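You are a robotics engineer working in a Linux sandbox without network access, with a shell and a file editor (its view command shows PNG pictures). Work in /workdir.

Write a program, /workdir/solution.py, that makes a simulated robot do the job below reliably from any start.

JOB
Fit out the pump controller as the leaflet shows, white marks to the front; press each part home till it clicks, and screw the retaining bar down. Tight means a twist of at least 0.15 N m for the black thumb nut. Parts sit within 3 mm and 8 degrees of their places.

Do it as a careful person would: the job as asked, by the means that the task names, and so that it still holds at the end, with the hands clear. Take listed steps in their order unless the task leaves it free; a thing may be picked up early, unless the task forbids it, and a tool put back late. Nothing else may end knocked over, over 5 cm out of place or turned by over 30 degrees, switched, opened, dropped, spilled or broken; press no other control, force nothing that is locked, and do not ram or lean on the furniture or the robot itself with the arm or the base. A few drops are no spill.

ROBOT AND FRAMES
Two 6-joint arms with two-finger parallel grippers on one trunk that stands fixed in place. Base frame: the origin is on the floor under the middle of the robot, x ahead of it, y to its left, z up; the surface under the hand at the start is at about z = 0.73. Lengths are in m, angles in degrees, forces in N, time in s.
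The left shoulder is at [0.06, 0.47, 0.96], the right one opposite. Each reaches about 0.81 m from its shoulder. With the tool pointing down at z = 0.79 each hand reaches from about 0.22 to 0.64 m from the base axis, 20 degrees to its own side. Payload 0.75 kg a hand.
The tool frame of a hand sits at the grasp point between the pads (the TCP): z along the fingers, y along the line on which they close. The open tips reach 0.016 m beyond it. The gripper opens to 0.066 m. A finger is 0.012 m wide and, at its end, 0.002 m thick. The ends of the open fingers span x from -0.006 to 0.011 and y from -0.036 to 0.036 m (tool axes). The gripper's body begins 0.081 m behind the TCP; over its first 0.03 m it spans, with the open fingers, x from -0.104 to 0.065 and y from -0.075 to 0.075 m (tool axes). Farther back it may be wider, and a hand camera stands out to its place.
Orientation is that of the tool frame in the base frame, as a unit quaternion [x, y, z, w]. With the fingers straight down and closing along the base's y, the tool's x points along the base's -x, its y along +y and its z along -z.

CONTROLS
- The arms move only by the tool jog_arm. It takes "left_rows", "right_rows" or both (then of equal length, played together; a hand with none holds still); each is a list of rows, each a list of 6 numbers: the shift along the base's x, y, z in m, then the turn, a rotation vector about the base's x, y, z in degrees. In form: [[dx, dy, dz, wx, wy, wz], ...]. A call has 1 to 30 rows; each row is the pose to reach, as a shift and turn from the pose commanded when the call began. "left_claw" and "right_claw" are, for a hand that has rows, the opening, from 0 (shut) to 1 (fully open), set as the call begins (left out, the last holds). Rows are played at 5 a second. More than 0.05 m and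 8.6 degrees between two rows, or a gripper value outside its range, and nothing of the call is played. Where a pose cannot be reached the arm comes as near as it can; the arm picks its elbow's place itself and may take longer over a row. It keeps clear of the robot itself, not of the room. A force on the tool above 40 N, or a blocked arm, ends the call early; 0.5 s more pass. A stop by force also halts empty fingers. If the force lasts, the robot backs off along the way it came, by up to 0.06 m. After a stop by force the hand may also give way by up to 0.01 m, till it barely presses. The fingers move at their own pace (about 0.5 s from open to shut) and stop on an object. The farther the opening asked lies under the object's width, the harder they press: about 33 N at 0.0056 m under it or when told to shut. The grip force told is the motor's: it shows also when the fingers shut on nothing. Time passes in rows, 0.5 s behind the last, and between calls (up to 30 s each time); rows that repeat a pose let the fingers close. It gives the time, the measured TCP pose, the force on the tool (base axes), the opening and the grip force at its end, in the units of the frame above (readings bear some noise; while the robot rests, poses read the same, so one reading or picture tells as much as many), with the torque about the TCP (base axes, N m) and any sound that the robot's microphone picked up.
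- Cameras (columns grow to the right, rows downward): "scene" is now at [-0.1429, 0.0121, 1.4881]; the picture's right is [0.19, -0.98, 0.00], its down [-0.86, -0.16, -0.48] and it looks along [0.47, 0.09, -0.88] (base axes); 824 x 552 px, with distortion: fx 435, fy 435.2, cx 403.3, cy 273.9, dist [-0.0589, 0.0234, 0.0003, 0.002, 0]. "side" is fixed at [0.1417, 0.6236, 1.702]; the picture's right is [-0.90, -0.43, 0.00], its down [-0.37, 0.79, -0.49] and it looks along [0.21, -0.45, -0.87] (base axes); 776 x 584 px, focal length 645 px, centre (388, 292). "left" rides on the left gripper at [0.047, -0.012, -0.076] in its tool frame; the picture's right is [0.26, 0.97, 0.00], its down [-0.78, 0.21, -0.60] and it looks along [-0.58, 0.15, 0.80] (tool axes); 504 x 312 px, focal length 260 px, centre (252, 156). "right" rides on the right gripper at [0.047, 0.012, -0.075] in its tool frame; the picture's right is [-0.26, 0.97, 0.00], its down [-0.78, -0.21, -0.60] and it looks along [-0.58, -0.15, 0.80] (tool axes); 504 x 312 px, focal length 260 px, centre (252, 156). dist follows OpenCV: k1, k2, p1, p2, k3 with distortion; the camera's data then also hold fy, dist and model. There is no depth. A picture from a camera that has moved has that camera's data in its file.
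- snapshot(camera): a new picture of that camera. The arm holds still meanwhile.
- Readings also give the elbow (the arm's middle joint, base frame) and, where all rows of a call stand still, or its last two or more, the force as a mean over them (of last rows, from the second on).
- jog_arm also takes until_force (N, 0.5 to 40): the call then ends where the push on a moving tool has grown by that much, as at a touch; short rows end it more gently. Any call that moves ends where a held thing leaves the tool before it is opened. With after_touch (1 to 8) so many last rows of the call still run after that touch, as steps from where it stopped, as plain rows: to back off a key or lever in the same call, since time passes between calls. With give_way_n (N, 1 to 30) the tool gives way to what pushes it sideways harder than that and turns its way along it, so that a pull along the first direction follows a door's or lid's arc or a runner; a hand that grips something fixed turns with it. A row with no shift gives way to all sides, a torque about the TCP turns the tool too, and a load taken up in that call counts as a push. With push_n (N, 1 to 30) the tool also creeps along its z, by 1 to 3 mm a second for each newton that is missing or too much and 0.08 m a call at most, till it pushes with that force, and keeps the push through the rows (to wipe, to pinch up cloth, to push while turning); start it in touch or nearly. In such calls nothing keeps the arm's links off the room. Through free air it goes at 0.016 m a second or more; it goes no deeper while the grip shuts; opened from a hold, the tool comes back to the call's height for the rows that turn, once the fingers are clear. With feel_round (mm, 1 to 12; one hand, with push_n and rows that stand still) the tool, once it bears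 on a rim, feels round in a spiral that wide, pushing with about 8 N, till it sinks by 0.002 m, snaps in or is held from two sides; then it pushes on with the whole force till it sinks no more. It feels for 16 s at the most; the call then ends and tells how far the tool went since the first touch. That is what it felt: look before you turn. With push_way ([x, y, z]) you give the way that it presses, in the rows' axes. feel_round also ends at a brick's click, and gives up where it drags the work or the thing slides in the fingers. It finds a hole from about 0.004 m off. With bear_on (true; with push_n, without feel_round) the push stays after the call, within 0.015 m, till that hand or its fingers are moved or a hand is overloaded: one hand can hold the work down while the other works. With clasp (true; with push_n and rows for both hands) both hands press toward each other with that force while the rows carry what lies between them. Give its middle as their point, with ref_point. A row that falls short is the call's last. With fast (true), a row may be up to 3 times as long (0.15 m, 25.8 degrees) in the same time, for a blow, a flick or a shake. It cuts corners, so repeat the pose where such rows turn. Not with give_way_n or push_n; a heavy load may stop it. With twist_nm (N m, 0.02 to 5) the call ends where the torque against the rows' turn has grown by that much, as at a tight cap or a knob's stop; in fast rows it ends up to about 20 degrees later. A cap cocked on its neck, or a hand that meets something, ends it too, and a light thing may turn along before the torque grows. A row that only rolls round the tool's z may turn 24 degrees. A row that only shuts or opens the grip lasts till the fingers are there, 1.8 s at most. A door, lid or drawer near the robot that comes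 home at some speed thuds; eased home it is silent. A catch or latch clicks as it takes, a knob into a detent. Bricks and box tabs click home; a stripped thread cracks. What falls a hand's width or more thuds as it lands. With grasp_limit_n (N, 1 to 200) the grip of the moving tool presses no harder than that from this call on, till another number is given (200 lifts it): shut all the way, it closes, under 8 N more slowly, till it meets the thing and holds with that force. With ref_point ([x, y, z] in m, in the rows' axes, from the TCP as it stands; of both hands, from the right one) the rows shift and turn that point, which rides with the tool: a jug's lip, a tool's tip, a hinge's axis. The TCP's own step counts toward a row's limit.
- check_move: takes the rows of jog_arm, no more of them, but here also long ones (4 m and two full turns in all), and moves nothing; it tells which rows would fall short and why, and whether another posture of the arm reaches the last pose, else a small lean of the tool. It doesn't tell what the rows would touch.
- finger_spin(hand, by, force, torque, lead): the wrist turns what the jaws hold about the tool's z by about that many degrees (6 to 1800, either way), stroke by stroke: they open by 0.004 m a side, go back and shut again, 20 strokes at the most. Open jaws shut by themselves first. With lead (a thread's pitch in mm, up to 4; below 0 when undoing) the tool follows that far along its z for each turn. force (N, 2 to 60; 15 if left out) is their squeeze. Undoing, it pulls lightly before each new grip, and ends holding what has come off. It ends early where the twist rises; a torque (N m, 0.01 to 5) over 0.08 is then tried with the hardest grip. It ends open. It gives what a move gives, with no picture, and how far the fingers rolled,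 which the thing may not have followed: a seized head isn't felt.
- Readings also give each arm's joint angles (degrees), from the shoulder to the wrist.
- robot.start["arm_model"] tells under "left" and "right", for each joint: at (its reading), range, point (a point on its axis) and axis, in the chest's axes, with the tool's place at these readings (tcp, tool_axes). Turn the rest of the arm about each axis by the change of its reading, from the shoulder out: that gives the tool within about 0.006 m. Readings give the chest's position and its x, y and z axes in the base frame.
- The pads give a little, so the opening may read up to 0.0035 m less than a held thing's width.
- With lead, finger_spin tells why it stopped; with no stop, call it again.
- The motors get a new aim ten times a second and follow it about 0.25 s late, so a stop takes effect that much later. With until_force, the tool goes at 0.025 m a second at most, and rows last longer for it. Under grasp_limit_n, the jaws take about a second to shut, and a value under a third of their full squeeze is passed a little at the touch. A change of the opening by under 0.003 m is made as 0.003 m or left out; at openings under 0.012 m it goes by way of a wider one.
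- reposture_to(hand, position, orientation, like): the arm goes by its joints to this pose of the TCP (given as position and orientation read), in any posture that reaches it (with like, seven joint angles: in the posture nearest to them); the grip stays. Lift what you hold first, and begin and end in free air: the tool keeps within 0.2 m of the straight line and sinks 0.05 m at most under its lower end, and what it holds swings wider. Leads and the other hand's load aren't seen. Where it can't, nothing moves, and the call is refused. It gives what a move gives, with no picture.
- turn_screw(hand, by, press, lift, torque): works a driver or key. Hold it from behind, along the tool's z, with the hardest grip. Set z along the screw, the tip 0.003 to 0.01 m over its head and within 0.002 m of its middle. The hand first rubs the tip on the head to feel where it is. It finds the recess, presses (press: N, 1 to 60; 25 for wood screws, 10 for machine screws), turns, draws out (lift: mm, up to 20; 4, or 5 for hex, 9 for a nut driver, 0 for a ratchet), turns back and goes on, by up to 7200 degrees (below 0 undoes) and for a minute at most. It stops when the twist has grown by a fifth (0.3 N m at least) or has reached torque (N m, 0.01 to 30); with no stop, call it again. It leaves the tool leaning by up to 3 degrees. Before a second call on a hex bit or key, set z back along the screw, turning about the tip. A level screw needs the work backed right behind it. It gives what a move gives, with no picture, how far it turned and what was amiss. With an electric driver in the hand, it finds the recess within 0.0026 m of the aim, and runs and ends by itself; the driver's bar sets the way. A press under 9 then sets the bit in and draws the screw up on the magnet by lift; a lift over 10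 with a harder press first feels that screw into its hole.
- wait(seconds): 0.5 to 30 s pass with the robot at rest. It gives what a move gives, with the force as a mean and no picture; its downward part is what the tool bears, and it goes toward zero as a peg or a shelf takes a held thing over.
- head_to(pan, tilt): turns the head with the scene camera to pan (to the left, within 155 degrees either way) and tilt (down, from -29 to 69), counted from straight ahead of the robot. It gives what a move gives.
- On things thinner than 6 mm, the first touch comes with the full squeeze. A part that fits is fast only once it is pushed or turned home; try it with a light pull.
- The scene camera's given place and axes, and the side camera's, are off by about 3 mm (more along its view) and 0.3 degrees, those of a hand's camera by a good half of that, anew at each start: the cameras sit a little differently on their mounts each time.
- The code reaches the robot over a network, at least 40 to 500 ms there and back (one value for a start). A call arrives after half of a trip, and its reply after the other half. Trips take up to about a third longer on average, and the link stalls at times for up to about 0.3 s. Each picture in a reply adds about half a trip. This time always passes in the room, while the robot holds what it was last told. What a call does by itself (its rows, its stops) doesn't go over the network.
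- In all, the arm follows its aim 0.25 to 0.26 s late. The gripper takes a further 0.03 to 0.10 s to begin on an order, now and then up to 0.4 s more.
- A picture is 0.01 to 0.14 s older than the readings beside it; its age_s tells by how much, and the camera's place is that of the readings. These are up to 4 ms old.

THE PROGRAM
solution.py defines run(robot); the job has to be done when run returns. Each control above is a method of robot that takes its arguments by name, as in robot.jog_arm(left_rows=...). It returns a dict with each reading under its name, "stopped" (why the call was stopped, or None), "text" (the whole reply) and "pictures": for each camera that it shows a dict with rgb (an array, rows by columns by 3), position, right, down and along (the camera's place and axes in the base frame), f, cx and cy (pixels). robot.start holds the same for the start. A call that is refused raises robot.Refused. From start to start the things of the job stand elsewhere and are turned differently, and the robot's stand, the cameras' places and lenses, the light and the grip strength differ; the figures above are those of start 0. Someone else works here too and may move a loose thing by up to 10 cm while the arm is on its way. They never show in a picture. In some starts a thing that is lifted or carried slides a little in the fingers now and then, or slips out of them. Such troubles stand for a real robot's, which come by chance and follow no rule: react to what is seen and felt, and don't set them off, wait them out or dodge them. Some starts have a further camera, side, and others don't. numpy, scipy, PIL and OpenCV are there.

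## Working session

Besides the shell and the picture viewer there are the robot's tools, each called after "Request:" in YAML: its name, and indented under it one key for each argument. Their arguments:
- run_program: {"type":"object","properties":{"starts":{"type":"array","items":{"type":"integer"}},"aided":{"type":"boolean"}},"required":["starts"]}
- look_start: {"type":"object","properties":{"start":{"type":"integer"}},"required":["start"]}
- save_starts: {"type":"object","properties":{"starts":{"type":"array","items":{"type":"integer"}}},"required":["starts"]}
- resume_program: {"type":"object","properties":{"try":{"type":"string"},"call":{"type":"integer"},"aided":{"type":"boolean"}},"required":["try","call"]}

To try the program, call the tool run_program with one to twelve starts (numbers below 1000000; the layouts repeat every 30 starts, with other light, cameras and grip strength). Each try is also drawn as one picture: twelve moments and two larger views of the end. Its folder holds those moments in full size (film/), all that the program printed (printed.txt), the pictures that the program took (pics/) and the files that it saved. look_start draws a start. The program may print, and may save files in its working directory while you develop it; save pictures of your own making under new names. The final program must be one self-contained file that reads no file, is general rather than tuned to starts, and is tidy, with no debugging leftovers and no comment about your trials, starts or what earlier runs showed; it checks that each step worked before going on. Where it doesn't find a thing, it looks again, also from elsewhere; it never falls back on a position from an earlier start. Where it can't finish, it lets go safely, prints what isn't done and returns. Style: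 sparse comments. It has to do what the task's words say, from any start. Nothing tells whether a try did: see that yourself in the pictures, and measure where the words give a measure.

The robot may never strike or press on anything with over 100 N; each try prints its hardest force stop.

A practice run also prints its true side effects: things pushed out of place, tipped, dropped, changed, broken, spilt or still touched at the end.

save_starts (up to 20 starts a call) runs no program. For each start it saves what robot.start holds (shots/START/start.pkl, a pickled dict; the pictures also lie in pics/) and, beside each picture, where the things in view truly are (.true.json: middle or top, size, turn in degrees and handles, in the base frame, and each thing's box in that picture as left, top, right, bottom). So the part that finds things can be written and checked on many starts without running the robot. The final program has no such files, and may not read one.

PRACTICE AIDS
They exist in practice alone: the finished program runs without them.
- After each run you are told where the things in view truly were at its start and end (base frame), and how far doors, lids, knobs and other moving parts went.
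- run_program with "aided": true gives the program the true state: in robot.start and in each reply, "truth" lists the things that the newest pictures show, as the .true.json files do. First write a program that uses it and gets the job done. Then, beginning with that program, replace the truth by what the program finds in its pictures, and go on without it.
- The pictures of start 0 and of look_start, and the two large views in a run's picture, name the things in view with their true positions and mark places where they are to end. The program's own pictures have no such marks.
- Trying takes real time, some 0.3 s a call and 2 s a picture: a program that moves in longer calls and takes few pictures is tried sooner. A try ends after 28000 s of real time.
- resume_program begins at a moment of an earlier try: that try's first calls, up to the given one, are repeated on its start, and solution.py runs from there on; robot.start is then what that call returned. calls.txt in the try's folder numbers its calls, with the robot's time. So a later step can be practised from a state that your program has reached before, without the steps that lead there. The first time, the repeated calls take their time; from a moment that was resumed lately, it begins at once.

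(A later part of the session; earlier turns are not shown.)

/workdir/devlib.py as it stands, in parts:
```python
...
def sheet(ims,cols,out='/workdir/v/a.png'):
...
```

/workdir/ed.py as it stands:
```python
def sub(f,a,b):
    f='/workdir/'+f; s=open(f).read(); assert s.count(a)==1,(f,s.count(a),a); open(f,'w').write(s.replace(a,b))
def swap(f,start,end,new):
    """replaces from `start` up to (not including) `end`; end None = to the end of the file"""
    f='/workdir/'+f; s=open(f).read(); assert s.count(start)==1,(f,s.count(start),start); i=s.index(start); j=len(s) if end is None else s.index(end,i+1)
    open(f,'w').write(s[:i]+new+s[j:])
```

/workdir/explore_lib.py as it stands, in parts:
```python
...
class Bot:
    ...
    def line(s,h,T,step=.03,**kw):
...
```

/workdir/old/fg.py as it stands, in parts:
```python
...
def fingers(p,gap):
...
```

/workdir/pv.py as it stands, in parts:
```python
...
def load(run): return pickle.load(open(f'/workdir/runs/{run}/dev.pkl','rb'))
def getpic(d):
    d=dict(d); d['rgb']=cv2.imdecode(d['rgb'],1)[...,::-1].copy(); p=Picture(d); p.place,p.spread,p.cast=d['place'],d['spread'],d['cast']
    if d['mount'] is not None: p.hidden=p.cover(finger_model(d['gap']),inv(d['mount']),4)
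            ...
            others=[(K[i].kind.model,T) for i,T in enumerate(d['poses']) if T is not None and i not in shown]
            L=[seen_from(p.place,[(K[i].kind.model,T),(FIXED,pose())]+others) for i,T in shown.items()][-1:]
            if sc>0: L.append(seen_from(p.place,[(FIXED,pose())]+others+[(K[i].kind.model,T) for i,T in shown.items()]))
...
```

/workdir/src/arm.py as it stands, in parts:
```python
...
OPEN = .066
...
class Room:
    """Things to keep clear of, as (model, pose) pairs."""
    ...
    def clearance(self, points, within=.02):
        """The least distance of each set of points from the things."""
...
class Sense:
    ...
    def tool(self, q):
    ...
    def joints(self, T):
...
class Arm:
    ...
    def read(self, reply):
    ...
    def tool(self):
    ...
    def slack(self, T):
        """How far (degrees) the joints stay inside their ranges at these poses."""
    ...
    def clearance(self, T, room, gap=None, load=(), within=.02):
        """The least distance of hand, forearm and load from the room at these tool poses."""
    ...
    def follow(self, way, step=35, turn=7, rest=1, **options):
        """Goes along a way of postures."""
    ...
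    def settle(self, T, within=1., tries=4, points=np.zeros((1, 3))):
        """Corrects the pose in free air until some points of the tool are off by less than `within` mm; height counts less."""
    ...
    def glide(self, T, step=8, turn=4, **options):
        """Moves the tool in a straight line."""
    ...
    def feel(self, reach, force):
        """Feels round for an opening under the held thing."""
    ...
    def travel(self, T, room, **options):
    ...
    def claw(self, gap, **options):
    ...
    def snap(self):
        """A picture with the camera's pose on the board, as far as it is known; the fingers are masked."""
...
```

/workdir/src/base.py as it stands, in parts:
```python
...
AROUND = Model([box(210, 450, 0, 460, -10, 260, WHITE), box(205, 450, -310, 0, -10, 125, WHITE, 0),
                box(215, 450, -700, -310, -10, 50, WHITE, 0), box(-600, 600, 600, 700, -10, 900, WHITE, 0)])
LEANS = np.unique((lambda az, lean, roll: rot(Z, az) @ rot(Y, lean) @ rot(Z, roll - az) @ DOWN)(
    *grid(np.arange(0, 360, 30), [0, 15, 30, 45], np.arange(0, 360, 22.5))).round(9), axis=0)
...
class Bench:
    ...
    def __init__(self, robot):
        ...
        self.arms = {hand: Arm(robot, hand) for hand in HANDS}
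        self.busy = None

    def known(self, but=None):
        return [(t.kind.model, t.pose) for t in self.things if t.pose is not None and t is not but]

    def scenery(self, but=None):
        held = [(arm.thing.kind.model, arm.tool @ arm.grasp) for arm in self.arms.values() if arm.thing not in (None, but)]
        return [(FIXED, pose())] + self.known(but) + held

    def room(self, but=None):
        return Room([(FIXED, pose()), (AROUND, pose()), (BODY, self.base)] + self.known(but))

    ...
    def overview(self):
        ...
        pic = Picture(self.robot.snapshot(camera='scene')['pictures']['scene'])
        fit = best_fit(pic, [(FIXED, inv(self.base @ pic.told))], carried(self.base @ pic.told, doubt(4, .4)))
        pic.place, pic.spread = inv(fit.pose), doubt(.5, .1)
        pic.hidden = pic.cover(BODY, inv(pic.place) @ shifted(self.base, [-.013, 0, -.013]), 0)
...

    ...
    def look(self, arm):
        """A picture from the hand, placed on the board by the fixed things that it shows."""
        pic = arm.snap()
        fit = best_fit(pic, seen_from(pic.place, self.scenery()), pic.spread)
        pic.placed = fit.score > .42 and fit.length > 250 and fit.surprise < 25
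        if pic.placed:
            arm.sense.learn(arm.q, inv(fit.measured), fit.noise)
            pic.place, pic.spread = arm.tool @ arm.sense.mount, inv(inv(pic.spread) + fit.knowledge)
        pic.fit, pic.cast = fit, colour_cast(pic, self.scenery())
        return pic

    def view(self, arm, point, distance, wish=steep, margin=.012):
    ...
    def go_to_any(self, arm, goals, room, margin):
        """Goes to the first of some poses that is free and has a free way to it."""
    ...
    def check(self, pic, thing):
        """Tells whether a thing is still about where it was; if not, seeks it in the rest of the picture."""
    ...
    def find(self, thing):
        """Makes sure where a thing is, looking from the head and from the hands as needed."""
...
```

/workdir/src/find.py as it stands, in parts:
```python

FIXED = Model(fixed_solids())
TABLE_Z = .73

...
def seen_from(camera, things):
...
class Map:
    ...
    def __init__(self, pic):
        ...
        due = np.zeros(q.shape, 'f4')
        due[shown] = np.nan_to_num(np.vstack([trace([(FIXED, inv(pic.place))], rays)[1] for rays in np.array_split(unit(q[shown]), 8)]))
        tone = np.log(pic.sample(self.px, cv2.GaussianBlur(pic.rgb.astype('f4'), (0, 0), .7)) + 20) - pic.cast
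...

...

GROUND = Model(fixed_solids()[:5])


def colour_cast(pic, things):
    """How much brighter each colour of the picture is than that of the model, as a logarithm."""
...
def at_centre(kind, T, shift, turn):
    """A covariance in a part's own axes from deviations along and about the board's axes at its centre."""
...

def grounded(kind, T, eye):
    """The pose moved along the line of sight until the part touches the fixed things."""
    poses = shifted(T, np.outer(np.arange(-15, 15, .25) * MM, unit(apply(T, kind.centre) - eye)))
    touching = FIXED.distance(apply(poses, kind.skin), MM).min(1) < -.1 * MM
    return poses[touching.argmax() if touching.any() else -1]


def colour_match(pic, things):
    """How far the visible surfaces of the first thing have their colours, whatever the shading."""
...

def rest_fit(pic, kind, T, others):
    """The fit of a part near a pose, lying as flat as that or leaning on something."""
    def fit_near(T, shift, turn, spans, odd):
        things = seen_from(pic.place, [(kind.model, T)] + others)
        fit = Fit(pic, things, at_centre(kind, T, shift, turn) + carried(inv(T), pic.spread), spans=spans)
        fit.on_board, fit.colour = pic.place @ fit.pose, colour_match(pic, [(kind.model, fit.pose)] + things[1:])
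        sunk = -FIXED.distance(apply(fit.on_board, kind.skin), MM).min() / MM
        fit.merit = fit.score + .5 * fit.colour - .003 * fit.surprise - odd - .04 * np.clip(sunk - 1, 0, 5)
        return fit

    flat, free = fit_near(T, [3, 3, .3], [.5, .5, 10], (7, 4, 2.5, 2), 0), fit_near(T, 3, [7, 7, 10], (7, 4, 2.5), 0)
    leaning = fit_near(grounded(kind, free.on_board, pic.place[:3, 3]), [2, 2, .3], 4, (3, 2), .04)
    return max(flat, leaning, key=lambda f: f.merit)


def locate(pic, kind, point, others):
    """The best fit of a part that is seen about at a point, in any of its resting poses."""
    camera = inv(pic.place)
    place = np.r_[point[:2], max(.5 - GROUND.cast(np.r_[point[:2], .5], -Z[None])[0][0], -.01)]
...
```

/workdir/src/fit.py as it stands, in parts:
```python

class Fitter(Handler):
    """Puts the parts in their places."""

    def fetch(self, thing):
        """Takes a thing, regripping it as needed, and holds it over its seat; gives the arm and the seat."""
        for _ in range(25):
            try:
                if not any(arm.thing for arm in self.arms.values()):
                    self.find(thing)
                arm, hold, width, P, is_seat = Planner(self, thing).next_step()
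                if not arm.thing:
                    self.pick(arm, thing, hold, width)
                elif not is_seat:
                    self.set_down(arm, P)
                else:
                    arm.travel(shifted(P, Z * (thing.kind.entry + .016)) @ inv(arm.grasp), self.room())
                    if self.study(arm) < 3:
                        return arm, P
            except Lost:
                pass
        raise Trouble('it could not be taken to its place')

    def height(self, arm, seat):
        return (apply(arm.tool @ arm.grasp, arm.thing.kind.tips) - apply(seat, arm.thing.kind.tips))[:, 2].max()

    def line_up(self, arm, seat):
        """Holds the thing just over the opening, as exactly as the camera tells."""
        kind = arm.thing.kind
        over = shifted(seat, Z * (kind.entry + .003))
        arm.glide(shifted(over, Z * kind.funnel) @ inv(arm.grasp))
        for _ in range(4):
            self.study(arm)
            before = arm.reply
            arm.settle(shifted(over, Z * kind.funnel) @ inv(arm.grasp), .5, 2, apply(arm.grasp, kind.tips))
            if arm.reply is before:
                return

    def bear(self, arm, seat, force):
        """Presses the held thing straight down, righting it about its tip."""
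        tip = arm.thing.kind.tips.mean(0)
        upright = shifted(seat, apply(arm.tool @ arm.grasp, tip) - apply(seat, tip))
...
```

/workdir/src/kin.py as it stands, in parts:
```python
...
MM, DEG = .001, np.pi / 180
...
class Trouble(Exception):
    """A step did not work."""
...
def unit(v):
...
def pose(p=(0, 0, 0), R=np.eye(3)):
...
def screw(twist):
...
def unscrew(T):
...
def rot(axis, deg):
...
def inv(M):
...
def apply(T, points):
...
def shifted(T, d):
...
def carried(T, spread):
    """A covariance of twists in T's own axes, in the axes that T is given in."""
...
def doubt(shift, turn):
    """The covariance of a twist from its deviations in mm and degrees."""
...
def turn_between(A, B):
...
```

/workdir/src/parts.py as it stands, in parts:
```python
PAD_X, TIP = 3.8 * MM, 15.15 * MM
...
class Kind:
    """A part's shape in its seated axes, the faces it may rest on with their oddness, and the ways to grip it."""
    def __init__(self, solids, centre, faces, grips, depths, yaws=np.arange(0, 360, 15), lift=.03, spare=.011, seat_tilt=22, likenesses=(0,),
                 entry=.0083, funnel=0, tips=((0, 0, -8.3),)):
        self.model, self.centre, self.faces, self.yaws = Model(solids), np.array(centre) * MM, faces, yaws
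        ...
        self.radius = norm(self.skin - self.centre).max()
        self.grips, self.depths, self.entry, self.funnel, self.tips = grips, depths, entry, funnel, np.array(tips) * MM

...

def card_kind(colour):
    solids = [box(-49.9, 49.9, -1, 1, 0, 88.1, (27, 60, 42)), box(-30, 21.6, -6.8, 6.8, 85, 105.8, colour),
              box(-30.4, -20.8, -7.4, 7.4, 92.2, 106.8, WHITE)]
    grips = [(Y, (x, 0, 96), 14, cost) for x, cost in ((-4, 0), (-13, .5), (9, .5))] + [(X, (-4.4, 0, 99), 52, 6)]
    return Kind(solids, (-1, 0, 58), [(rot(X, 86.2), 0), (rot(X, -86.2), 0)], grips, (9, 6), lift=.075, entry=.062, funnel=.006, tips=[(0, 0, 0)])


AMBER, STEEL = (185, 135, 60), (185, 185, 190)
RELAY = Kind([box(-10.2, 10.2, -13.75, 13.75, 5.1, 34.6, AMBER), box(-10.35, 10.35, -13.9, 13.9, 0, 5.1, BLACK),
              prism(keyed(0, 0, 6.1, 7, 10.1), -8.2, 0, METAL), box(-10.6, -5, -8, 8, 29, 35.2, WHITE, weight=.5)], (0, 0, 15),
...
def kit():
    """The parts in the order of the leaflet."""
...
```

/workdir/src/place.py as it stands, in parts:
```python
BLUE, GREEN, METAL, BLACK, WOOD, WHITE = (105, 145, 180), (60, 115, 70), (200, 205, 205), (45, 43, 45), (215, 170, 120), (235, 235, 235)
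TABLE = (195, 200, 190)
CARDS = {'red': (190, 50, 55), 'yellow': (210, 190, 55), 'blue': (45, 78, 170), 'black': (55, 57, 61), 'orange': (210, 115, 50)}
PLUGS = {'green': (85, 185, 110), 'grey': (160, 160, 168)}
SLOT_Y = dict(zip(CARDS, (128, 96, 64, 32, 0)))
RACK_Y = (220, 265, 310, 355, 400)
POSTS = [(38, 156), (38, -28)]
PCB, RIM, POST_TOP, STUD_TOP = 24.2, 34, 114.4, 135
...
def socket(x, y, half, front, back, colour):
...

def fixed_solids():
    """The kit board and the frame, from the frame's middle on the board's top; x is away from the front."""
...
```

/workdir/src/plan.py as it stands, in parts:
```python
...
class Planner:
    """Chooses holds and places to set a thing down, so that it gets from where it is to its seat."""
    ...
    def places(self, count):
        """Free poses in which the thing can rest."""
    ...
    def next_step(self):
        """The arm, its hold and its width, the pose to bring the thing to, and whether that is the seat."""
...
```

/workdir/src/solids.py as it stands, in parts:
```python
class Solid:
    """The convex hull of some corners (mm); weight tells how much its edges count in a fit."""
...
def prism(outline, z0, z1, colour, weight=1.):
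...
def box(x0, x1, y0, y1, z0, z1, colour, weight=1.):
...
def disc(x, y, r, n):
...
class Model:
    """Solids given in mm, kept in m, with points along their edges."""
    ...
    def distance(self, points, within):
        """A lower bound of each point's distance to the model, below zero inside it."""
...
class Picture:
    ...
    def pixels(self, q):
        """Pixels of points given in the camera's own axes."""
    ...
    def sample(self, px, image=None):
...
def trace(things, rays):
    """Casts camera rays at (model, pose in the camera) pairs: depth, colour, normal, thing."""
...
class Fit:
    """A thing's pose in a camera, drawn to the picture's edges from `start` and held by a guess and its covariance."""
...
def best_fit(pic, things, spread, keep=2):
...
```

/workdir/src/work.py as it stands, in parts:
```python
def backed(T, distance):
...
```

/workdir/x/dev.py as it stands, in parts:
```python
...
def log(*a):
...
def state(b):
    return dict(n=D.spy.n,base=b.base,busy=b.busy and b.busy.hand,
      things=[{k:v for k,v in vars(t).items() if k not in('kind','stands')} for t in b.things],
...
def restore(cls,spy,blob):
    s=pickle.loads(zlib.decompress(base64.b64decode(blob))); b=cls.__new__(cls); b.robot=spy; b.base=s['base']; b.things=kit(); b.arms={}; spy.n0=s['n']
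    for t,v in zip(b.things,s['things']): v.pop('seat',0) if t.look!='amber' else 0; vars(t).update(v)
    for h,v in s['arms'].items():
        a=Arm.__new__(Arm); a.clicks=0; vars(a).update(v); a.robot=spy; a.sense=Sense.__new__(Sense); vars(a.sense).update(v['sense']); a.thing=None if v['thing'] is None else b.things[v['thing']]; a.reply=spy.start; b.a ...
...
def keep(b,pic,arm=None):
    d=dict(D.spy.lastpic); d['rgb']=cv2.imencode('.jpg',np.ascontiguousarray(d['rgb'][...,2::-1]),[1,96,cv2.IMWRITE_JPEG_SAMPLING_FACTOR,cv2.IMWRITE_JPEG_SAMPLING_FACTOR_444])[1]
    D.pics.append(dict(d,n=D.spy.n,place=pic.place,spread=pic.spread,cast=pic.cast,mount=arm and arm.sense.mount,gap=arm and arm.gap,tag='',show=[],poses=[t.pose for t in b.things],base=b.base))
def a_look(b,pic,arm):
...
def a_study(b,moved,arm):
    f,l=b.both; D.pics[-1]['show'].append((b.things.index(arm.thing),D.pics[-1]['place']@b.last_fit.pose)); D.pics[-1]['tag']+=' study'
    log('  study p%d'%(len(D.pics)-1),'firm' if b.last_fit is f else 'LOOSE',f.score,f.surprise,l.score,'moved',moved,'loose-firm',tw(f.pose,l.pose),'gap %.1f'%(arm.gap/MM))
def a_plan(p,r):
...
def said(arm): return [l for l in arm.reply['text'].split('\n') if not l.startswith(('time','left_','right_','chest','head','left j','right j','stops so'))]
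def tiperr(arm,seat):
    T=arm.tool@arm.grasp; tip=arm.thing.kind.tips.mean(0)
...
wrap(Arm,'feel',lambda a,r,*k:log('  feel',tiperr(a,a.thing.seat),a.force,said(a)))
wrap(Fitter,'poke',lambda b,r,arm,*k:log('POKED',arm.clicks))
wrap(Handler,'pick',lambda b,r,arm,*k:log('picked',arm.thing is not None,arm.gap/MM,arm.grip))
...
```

View /workdir/v/a.png

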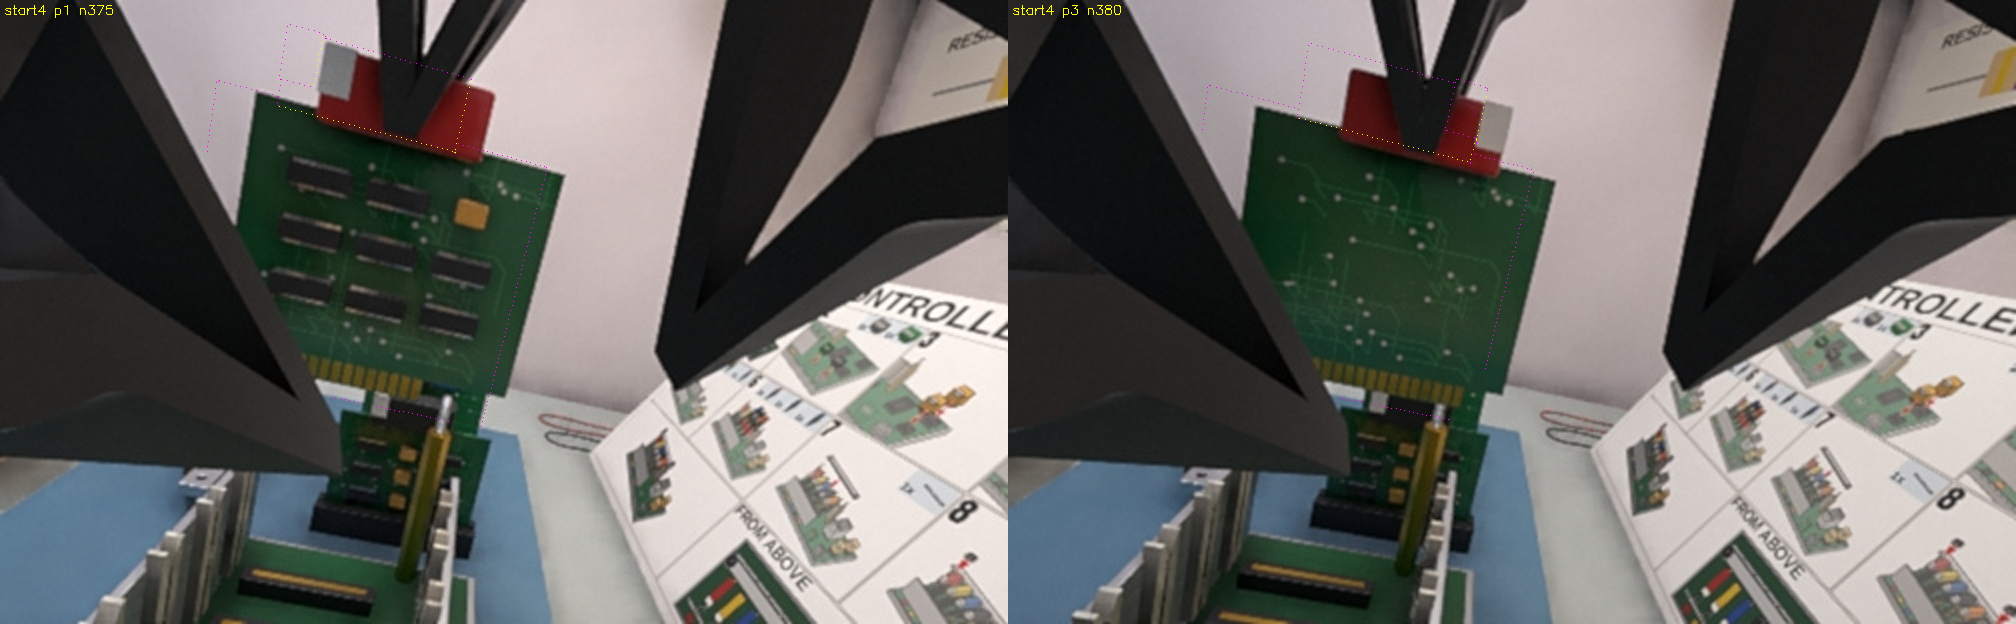

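```bash
cd /workdir && cat > t1.py <<'E'
from pv import *
R=load('022_start4'); K=kit(); ims=[]
M=Model([box(-49.9,49.9,-1,1,8,88.1,(27,80,42)),box(-30,21.6,-6.8,6.8,85,105.8,CARDS['red']),box(-30.4,-20.8,-7.4,7.4,92.2,106.8,WHITE)])
for k in 1,3:
    d=R['pics'][k]; p=getpic(d); T=inv(p.place)@d['show'][-1][1]
    f=best_fit(p,[(M,T)],doubt(12,4),keep=4); f=Fit(p,[(M,f.pose)],doubt(5,3))
    print(f.score,unscrew(inv(T)@f.pose))
    x,z=np.meshgrid(np.arange(-60,60,.125),np.arange(112,-8,-.125)); y=-1 if k==1 else 1
    im=p.sample(p.pixels(apply(f.pose,np.stack([x,x*0+y,z],-1)*MM)),p.rgb)[...,::-1].copy()
    im=np.clip(im*1.7,0,255).astype('u1')
    for v in range(-60,61,10): cv2.line(im,(int((v+60)*8),880),(int((v+60)*8),960),(255,255,255),1); cv2.putText(im,str(v),(int((v+60)*8)+2,950),0,.4,(255,255,255))
    for v in range(0,111,4): cv2.line(im,(0,int((112-v)*8)),(60,int((112-v)*8)),(255,255,255),1);cv2.line(im,(900,int((112-v)*8)),(960,int((112-v)*8)),(255,255,255),1); cv2.putText(im,str(v),(2,int((112-v)*8)-2),0,.4,(0,0,0))
    ims.append(im)
sheet(ims,2)
E
python t1.py
```

```text
0.7117051940252254 [0.007 0.012 0.    0.018 0.006 0.017]
0.716747008454731 [-0.01  -0.016 -0.002 -0.051  0.007 -0.001]
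```

View /workdir/v/a.png

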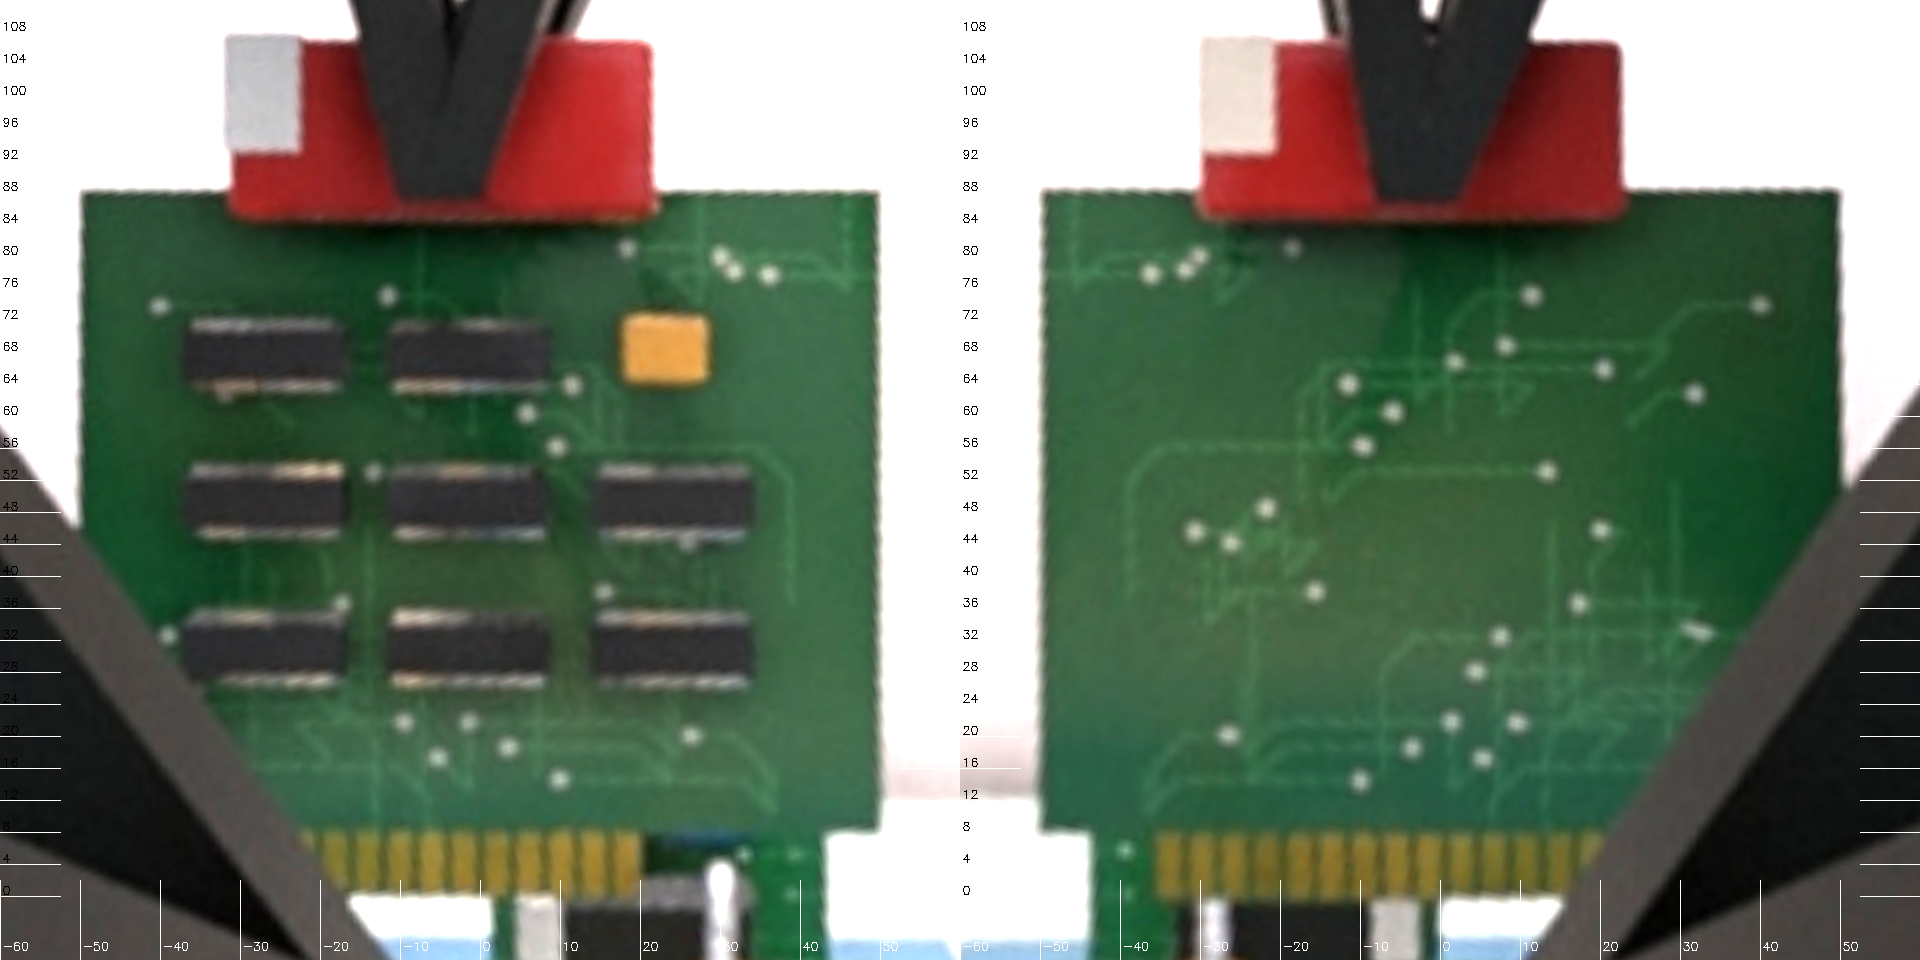

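```bash
cd /workdir && python lg.py 021_start14 300 340 'XXX' | head -14; python - <<'E'
import json,glob
j=json.load(open(sorted(glob.glob('shots/14/pics/*scene*.true.json'))[0]))
j=j if isinstance(j,list) else j.get('things',j)
for t in j:
    if 'card' in t['name'] or 'frame' in t['name']: print(t['name'],t['centre'],t['yaw'])
E
```

```text
300  bear 30 [0.7 -0.4 -0.9 -0.6 -0.3 0.3] [-6 -1.4 29.4] ['heard: snap']
301  bear 0 [0 0.3 -1.2 0.4 0.4 0.5] [7.9 5.2 3.5] 
302  study p90 firm 0.69 2.13 0.70 moved 1.06 loose-firm [0.2 -0 0 -0 -0.3 -0.1] gap 57.6
306  rise p91 supply module -0.86 0.51 [-0.2 0.3 -0.9 -0.2 -0.3 0.3]
306 ## point done supply module
309  confirm p92 red card True 0.66 0.37 0.80 [22.6 263.1 72.4] up [-0.01 0.03 1.]
309 plan red card 0 0.44 L w14 c0.0 2>0(seat)
311  confirm p93 red card False 0.45 0.41 0.58 [22.5 260.3 72.3] up [-0 0.03 1.]
311 picked False 49.90 0.00
327  confirm p99 red card False 0.29 0.12 0.25 [28.3 271.3 5.1] up [-0 1 0.07]
337  confirm p103 red card False 0.22 0.15 0.16 [29 258.4 18.2] up [-0.05 1 -0.06]
red plug-in card [0.417, 0.464, 0.793] -90.0
yellow plug-in card [0.417, 0.599, 0.793] -90.0
blue plug-in card [0.417, 0.511, 0.793] 90.0
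black plug-in card [0.417, 0.419, 0.793] -90.0
orange plug-in card [0.417, 0.554, 0.793] -90.0
controller frame [0.392, 0.2, 0.807] -90.0
```

```bash
cd /workdir && python - <<'E'
from ed import *
swap('src/place.py','def fixed_solids():',None,'''def board_solids():
    """The table and the kit board with its rack and cradles, from the frame's middle on the board's top; x is away from the front."""
    S = [box(-195, 135, -440, 440, -2, 0, BLUE, weight=.5), box(-195, 135, -440, 440, -10, -2, (90, 80, 70), weight=0),
         box(-230, 520, -640, 640, -40, -10, TABLE, weight=0)]
    S += [box(-29.6, 80, y + 1.7 * b, y + 8.7 * b, 0, 19.9, BLACK) for y in RACK_Y for b in (-1, 1)]
    S += [box(-129.8, -80.2, y - 3.9, y + 3.9, 0, 11.8, WOOD) for y in (250, 370)]
    S += [box(-22.9, -7.1, y - 3.6, y + 3.6, 0, 8.6, WOOD) for y in (-218.8, -251.6, -289.3, -322)]
    S += [box(50.4, 70.2, y - 3.6, y + 3.6, 0, 8.6, WOOD) for y in (-220.8, -249.6)]
    S += [box(x - 3.6, x + 3.6, -315, -295.4, 0, 8.6, WOOD) for x in (46.1, 74.8)]
    return S + [box(27, 74.4, y - 3.6, y + 3.6, 0, 8.6, WOOD) for y in (-369.6, -401.8)]


def frame_solids():
    S = [box(-79.8, 79.8, -169.6, 169.6, 6, 21.8, METAL), box(-74.8, 74.8, -164.6, 164.6, 21.8, PCB, GREEN)]
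    for name, y in SLOT_Y.items():
        S += [box(-40.6, 24.7, y - 4.9, y + 4.9, PCB, RIM, BLACK), box(-36.5, 20.5, y - 1.9, y + 1.9, 33, 34.1, (220, 170, 70), weight=.5),
              box(-72.4, -59.7, y - 8.5, y + 8.5, 24, PCB + .15, CARDS[name])]
        for a, b in (1, 1), (1, -1), (-1, 1), (-1, -1):
            flare = [(x * a, y + v * b, z) for x in (45.5, 51.5) for v, z in ((1.2, 86), (6.1, 86), (4, 94.3), (6.1, 94.3))]
            S += [box(45.5 * a, 51 * a, y + 1.2 * b, y + 6.1 * b, 34, 86, (190, 190, 175), weight=.3), Solid(flare, (220, 220, 205), weight=.4)]
    S += [box(50.8 * a, 54.7 * a, -31.6, 159.9, PCB, 87.7, (120, 145, 140)) for a in (-1, 1)]
    for x, y in POSTS:
        S += [prism(disc(x, y, 5.75, 6), PCB, POST_TOP, (150, 120, 20)), prism(disc(x, y, 2.5, 6), POST_TOP, STUD_TOP, METAL, weight=.5)]
    S += socket(-55, -75, 4.35, 9.3, 12.4, PLUGS['green']) + socket(-55, -135, 4.35, 9.3, 12.4, PLUGS['grey'])
    return S + socket(0, -142, 6.35, 7.3, 10.3, BLACK) + socket(52.2, -142, 6.35, 7.3, 10.3, BLACK) + socket(28.1, -80, 20.4, 9.3, 12.3, BLACK)


def fixed_model(frame):
    """Board and frame as one model, for a pose of the frame on the board."""
    return Model(BOARD.solids + [Solid(apply(frame, s.corners * MM) / MM, s.colour, s.weight) for s in FRAME.solids])


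BOARD, FRAME = Model(board_solids()), Model(frame_solids())
FIXED, GROUND = fixed_model(pose()), Model(BOARD.solids[:3] + FRAME.solids[:2])
''')
sub('src/find.py','FIXED = Model(fixed_solids())\n','')
sub('src/find.py','GROUND = Model(fixed_solids()[:5])\n\n\n','')
sub('src/find.py','trace([(FIXED, inv(pic.place))], rays)','trace([(pic.fixed, inv(pic.place))], rays)')
sub('src/find.py','''def grounded(kind, T, eye):''','''def grounded(pic, kind, T):''')
sub('src/find.py','''unit(apply(T, kind.centre) - eye)))
    touching = FIXED.distance''','''unit(apply(T, kind.centre) - pic.place[:3, 3])))
    touching = pic.fixed.distance''')
swap('src/find.py','def rest_fit(','def locate(','''def rest_fit(pic, kind, T, others):
    """The fit of a part near a pose: standing in the rack, lying as flat as that, or leaning on something."""
    def fit_near(T, spread, spans, odd):
        things, spread = seen_from(pic.place, [(kind.model, T)] + others), spread + carried(inv(T), pic.spread)
        fit = Fit(pic, things, spread, spans=spans) if spans else best_fit(pic, things, spread)
        fit.on_board, fit.colour = pic.place @ fit.pose, colour_match(pic, [(kind.model, fit.pose)] + things[1:])
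        sunk = -pic.fixed.distance(apply(fit.on_board, kind.skin), MM).min() / MM
        fit.merit = fit.score + .5 * fit.colour - .003 * fit.surprise - odd - .04 * np.clip(sunk - 1, 0, 5)
        return fit

    if kind.racked and T[2, 2] > .9:
        return fit_near(T, doubt([2, .6, .5], [2, .5, .8]), None, 0)
    flat = fit_near(T, at_centre(kind, T, [3, 3, .3], [.5, .5, 10]), (7, 4, 2.5, 2), 0)
    T = grounded(pic, kind, fit_near(T, at_centre(kind, T, 3, [7, 7, 10]), (7, 4, 2.5), 0).on_board)
    return max(flat, fit_near(T, at_centre(kind, T, [2, 2, .3], 4), (3, 2), .04), key=lambda f: f.merit)


''')
sub('src/parts.py','entry=.0083, funnel=0, tips=((0, 0, -8.3),)):','entry=.0083, racked=False, tips=((0, 0, -8.3),)):')
sub('src/parts.py','self.entry, self.funnel, self.tips = grips, depths, entry, funnel,','self.entry, self.racked, self.tips = grips, depths, entry, racked,')
swap('src/parts.py','def card_kind(','AMBER, STEEL','''def card_kind(colour):
    solids = [box(-50, 50, -.9, .9, 8, 88, (35, 80, 50)), box(-36, 20, -.9, .9, 0, 8, (150, 120, 40), weight=.5),
              box(-30, 21.8, -6.8, 6.8, 84.5, 105.8, colour), box(-30.4, -20.8, -7.4, 7.4, 92.2, 106.8, WHITE)]
    grips = [(Y, (x, 0, 96), 14, cost) for x, cost in ((-4, 0), (-13, .5), (9, .5))] + [(X, (-4.4, 0, 99), 52, 6)]
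    return Kind(solids, (-1, 0, 58), [(rot(X, 86.2), 0), (rot(X, -86.2), 0)], grips, (9, 6), lift=.075, entry=.0537, racked=True,
                tips=[(-50, 0, 8), (50, 0, 8)])


''')
sub('src/base.py','''        self.busy = None

''','''        self.busy = None
        self.frame, self.frame_doubt, self.fixed = pose(), np.zeros((6, 6)), FIXED

''')
sub('src/base.py',"return [(FIXED, pose())] + self.known(but) + held","return [(self.fixed, pose())] + self.known(but) + held")
sub('src/base.py',"Room([(FIXED, pose()), (AROUND","Room([(self.fixed, pose()), (AROUND")
sub('src/base.py',"best_fit(pic, [(FIXED, inv(self.base @ pic.told))]","best_fit(pic, [(self.fixed, inv(self.base @ pic.told))]")
sub('src/base.py',"pic.place, pic.spread = inv(fit.pose), doubt(.5, .1)","pic.place, pic.spread, pic.fixed = inv(fit.pose), doubt(.5, .1), self.fixed")
sub('src/base.py','''        pic = arm.snap()
''','''        pic = arm.snap()
        if self.frame_doubt[0, 0] > (.45 * MM) ** 2:
            self.follow_frame(pic)
''')
sub('src/base.py','''        pic.fit, pic.cast = fit, colour_cast(pic, self.scenery())
        return pic
''','''        pic.fit, pic.fixed, pic.cast = fit, self.fixed, colour_cast(pic, self.scenery())
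        return pic

    def doubt_frame(self, mm):
        """The frame stands loose on the board, and a push may shift it."""
        self.frame_doubt = self.frame_doubt + doubt([mm, mm, 0], [0, 0, .3 * mm])

    def follow_frame(self, pic):
        frame, rest = (FRAME, self.frame), self.scenery()[1:]
        place, spread = pic.place, pic.spread
        fit = best_fit(pic, seen_from(place, [(BOARD, pose()), frame] + rest), spread)
        if fit.score > .45 and fit.length > 150 and fit.surprise < 12:
            place, spread = inv(fit.pose), inv(inv(spread) + fit.knowledge)
        spread = carried(inv(self.frame), spread) + self.frame_doubt
        fit = best_fit(pic, seen_from(place, [frame, (BOARD, pose())] + rest), spread, keep=3)
        self.frame_fit = fit
        if fit.score > .42 and fit.length > 250:
            gain = self.frame_doubt @ inv(spread + fit.noise)
            move = self.frame @ screw(gain @ unscrew(inv(self.frame) @ place @ fit.measured)) @ inv(self.frame)
            self.frame, self.frame_doubt = move @ self.frame, self.frame_doubt - gain @ self.frame_doubt
            self.fixed = fixed_model(self.frame)
            for thing in self.things:
                thing.seat = move @ thing.seat
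                if thing.done:
                    thing.pose = thing.seat
''')
open('src/fit.py','w').write('''

class Fitter(Handler):
    """Puts the parts in their places."""

    def fetch(self, thing):
        """Takes a thing, regripping it as needed, and holds it over its seat; gives the arm."""
        for _ in range(25):
            with contextlib.suppress(Lost):
                if not any(arm.thing for arm in self.arms.values()):
                    self.find(thing)
                arm, hold, width, P, is_seat = Planner(self, thing).next_step()
                if not arm.thing:
                    self.pick(arm, thing, hold, width)
                elif not is_seat:
                    self.set_down(arm, P)
                else:
                    thing.seat = P
                    arm.travel(self.over(arm, thing.kind.entry + .018), self.room())
                    if self.study(arm) < 3:
                        return arm
        raise Trouble('it could not be taken to its place')

    def over(self, arm, height, offset=pose()):
        """The tool's pose that holds the thing this high over its seat."""
        return shifted(arm.thing.seat @ offset, Z * height) @ inv(arm.grasp)

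    def height(self, arm):
        tips = arm.thing.kind.tips
        return (apply(arm.tool @ arm.grasp, tips) - apply(arm.thing.seat, tips))[:, 2].max()

    def line_up(self, arm, height, offset=pose(), within=.5):
        """Holds the thing over its seat, as exactly as the camera tells."""
        arm.glide(self.over(arm, height, offset))
        for _ in range(4):
            self.study(arm)
            before = arm.reply
            arm.settle(self.over(arm, height, offset), within, 2, apply(arm.grasp, arm.thing.kind.tips))
            if arm.reply is before:
                return

    def bear(self, arm, force):
        """Presses the held thing straight down, righting it about its tip."""
        seat, tip = arm.thing.seat, arm.thing.kind.tips.mean(0)
        upright = shifted(seat, apply(arm.tool @ arm.grasp, tip) - apply(seat, tip))
        return arm.bear(upright @ inv(arm.grasp), force, apply(arm.grasp, tip))

    def enter_socket(self, arm):
        """Brings a plug's tip into its socket; tells whether it went in."""
        entry = arm.thing.kind.entry
        self.line_up(arm, entry + .003)
        arm.glide(self.over(arm, entry - .004), step=2)
        self.bear(arm, 8)
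        if self.height(arm) > entry - .0033 and not arm.clicks:
            self.doubt_frame(2)
            arm.feel(2, 12)
            self.bear(arm, 18)
        return arm.clicks or self.height(arm) < entry - .0033

    def enter_guides(self, arm):
        """Dips a card's front corner between the guides and rights the card against the front one."""
        entry, corner = arm.thing.kind.entry, arm.thing.kind.tips[0]

        def tipped(ahead, lean):
            return pose(corner + X * ahead * MM, rot(Y, -lean)) @ pose(-corner)

        self.line_up(arm, entry + .008, tipped(3, 5), .8)
        steps = (-4, 3, 5), (-4.5, -2.3, 5), (-6, -2.3, 2.5), (-8, -2, 0), (-11, 0, 0)
        arm.follow(arm.sense.joints(np.array([self.over(arm, entry + z * MM, tipped(x, lean)) for z, x, lean in steps])), step=2.5, turn=1)
        self.study(arm)
        if self.height(arm) > entry - .005:
            return False
        arm.glide(self.over(arm, .003), step=4)
        return True

    def slide_home(self, arm):
        """Pushes the held thing down, harder and harder, until it clicks."""
        force = 16
        self.doubt_frame(1)
        for _ in range(25):
            before = self.height(arm)
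            if arm.clicks or force > (36 if before < .007 else 24) or self.bear(arm, force):
                break
            force += 6 * (before - self.height(arm) < MM)
        self.bear(arm, 0)
        self.study(arm)

    def release(self, arm):
        thing = arm.thing
        arm.claw(min(arm.width + thing.kind.spare, OPEN))
        arm.thing, thing.pose = None, arm.tool @ arm.grasp
        arm.glide(backed(arm.tool, .03))
        arm.settle(arm.tool, 0, 1)

    def rise(self, pic, thing):
        """How far a thing stands proud of its seat in a picture, or None if it is not on the seat."""
        others, fits = self.scenery(thing), []
        for height in 0, .002, .004:
            things = seen_from(pic.place, [(thing.kind.model, shifted(thing.seat, Z * height))] + others)
            fits.append(Fit(pic, things, doubt([.3, .3, 1.5], .7) + carried(inv(thing.seat), pic.spread)))
        fit = self.last_fit = max(fits, key=lambda f: f.score)
        return (pic.place @ fit.pose - thing.seat)[2, 3] if fit.score > .35 else None

    def poke(self, arm, thing, forces):
        """Presses on a thing's top with the shut fingers."""
        top, tip = apply(thing.pose, thing.kind.top), np.array([PAD_X, 0, TIP])
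        T = pose(top + Z * .025 - LEANS @ tip, LEANS)
        low = shifted(T, -Z * .032)
        T = T[(np.minimum(arm.slack(T), arm.slack(low)) > 2) & (arm.clearance(low, self.room(thing), 0) > .003)]
        arm.claw(0)
        over = self.go_to_any(arm, T[np.argsort(np.abs(arm.sense.joints(T) - arm.q).max(1) + 8 * T[:, 2, 2])], self.room(), .004)
        self.look(arm)
        arm.glide(shifted(over, -Z * .019))
        arm.settle(shifted(over, -Z * .019), 1, 2, tip[None])
        arm.glide(shifted(over, -Z * .026), step=2)
        self.doubt_frame(1)
        for force in forces:
            if arm.bear(shifted(over, Z * (arm.tool - over)[2, 3]), force, tip) or arm.clicks:
                break
        arm.glide(over, step=4)
        arm.claw(.05)
        arm.settle(arm.tool, 0, 1)

    def press_home(self, arm, thing):
        """Makes sure that a thing that stands in its socket is home; tells whether it is."""
        for forces in (12, 24, 31, 36), (20, 34, 48), (20, 34, 60), None:
            pic = self.look(arm)
            rise = self.rise(pic, thing)
            if rise is None and not arm.clicks:
                self.check(pic, thing)
                return False
            if (rise or 0) < (.002 if arm.clicks else .0012) and (arm.clicks or not forces):
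                return True
            if forces:
                thing.pose = shifted(thing.seat, Z * (rise or 0))
                self.poke(arm, thing, forces)
        return bool(arm.clicks)

    def plug_in(self, thing):
        enter = self.enter_guides if thing.kind.racked else self.enter_socket
        for _ in range(12):
            with contextlib.suppress(Lost):
                arm = self.fetch(thing)
                arm.clicks = 0
                if enter(arm):
                    self.slide_home(arm)
                if self.height(arm) > .005 and not arm.clicks:
                    self.bear(arm, 0)
                    arm.glide(shifted(arm.tool, Z * (thing.kind.entry + .012 - min(self.height(arm), thing.kind.entry))), step=4)
                    self.study(arm)
                    continue
                self.release(arm)
                if self.press_home(arm, thing):
                    thing.pose, thing.done = thing.seat, True
                    return
        raise Trouble('it did not go in')
''')
sub('x/dev.py',"return dict(n=D.spy.n,base=b.base,","return dict(n=D.spy.n,base=b.base,frame=b.frame,frame_doubt=b.frame_doubt,")
sub('x/dev.py',"""    for t,v in zip(b.things,s['things']): v.pop('seat',0) if t.look!='amber' else 0; vars(t).update(v)
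""","""    b.frame=s.get('frame',pose()); b.frame_doubt=s.get('frame_doubt',doubt([2,2,0],[0,0,.6])); b.fixed=fixed_model(b.frame)
    for t,v in zip(b.things,s['things']): vars(t).update(v)
""")
sub('x/dev.py',"poses=[t.pose for t in b.things],base=b.base)","poses=[t.pose for t in b.things],base=b.base,frame=b.frame)")
swap('x/dev.py','def tiperr(','wrap(Fitter,\'poke\'','''def tiperr(arm):
    T=arm.tool@arm.grasp; tip=arm.thing.kind.tips.mean(0); seat=arm.thing.seat
    return np.round(np.r_[(apply(T,tip)-apply(seat,tip))/MM,turn_between(seat,T)/DEG],1)
def a_rise(b,r,pic,t):
    D.pics[-1]['show'].append((b.things.index(t),pic.place@b.last_fit.pose)); D.pics[-1]['tag']+=' rise'
    log('  rise p%d'%(len(D.pics)-1),t.name,r and r/MM,b.last_fit.score,err(t.seat,pic.place@b.last_fit.pose))
wrap(Fitter,'bear',lambda b,r,arm,force:log('  bear',force,tiperr(arm),arm.force,said(arm) or ''))
wrap(Fitter,'line_up',lambda b,r,arm,*k:log(' lined',tiperr(arm)))
wrap(Fitter,'enter_socket',lambda b,r,arm:log(' entered',r,tiperr(arm)))
wrap(Fitter,'enter_guides',lambda b,r,arm:log(' entered',r,tiperr(arm),arm.force,said(arm) or ''))
wrap(Fitter,'fetch',lambda b,r,t:checkpoint(b,'over '+t.name))
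wrap(Fitter,'rise',a_rise)
wrap(Bench,'follow_frame',lambda b,r,pic:log('  frame',b.frame_fit.score,b.frame_fit.length,b.frame_fit.surprise,err(pose(),b.frame)[[0,1,5]],np.sqrt(b.frame_doubt[0,0])/MM))
wrap(Arm,'feel',lambda a,r,*k:log('  feel',tiperr(a),a.force,said(a)))
''')
sub('x/dev.py',"'gap %.1f'%(arm.gap/MM))","'gap %.1f'%(arm.gap/MM),tiperr(arm) if abs(tiperr(arm)[:3]).max()<90 else '')")
sub('x/dev.py',"'loose-firm',tw(f.pose,l.pose),","tw(f.pose,l.pose) if b.last_fit is l else '',")
sub('pv.py',"p.place,p.spread,p.cast=d['place'],d['spread'],d['cast']","p.place,p.spread,p.cast=d['place'],d['spread'],d['cast']; p.fixed=fixed_model(d['frame']) if 'frame' in d else FIXED")
s=open('pv.py').read().replace('(FIXED,pose())','(p.fixed,pose())'); open('pv.py','w').write(s)
E
grep -n "fixed_solids\|funnel" src/*.py; python blob.py 021_start4 354 && python build.py x/dev.py x/blob.py x/e4.py && python -c "from devlib import *; t=time.time(); fixed_model(pose()); print(time.time()-t)"
```

```text
done supply module
1675 lines
0.059246063232421875
```

Request:
resume_program:
  try: "021_start4"
  call: 354

```text
start 4: the program ran to its end; ended at 1242 s after 367 calls; force stops 1, the hardest at 40 N; side effects: rack blue is still touched; picture: runs/023_start4/film.png
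truly, at the start (base frame, m): retaining bar middle [0.287, 0.41, 0.756], turned -90.0 degrees; red plug-in card middle [0.417, 0.364, 0.793], turned -90.0 degrees; yellow plug-in card middle [0.417, 0.499, 0.793], turned -90.0 degrees; blue plug-in card middle [0.417, 0.411, 0.793], turned 90.0 degrees; black plug-in card middle [0.417, 0.319, 0.793], turned -90.0 degrees; orange plug-in card middle [0.417, 0.454, 0.793], turned -90.0 degrees; supply module middle [0.371, -0.352, 0.758], turned -90.0 degrees; amber relay middle [0.456, -0.175, 0.75], turned -105.0 degrees; amber relay middle [0.382, -0.266, 0.75], turned -112.0 degrees; green terminal plug middle [0.277, -0.076, 0.748], turned -146.0 degrees; grey terminal plug middle [0.402, -0.131, 0.748], turned 123.0 degrees; black thumb nut middle [0.314, -0.178, 0.747], turned 71.0 degrees; black thumb nut middle [0.254, -0.224, 0.747], turned -110.0 degrees; controller frame middle [0.392, 0.1, 0.807], turned -90.0 degrees; controller kit board middle [0.362, 0.1, 0.745], turned -90.0 degrees; controller leaflet middle [0.707, 0.328, 0.863], turned -90.0 degrees
truly, at the end (base frame, m): retaining bar middle [0.287, 0.41, 0.756], turned -90.0 degrees; red plug-in card middle [0.392, 0.227, 0.819], turned -90.0 degrees; yellow plug-in card middle [0.392, 0.195, 0.819], turned -90.0 degrees; blue plug-in card middle [0.392, 0.163, 0.885], turned -91.0 degrees; black plug-in card middle [0.417, 0.319, 0.793], turned -90.0 degrees; orange plug-in card middle [0.417, 0.454, 0.793], turned -90.0 degrees; supply module middle [0.418, 0.019, 0.798], turned -91.0 degrees; amber relay middle [0.389, -0.043, 0.788], turned -90.0 degrees; amber relay middle [0.442, -0.043, 0.788], turned -90.0 degrees; green terminal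 plug middle [0.335, 0.025, 0.779], turned -91.0 degrees; grey terminal plug middle [0.335, -0.035, 0.779], turned -91.0 degrees; black thumb nut middle [0.314, -0.178, 0.747], turned 71.0 degrees; black thumb nut middle [0.254, -0.224, 0.747], turned -110.0 degrees; controller frame middle [0.391, 0.099, 0.807], turned -91.0 degrees; controller kit board middle [0.362, 0.1, 0.745], turned -90.0 degrees; controller leaflet middle [0.707, 0.328, 0.863], turned -90.0 degrees
721 calls 969 s
 721  969 Traceback (most recent call last):
  File "solution.py", line 1673, in run
    if not t.done: b.plug_in(t); checkpoint(b,'done '+t.name)
                   ~~~~~~~~~^^^
  File "solution.py", line 1567, in plug_in
    raise Trouble('it did not go in')
<run_path>.Trouble: it did not go in
```

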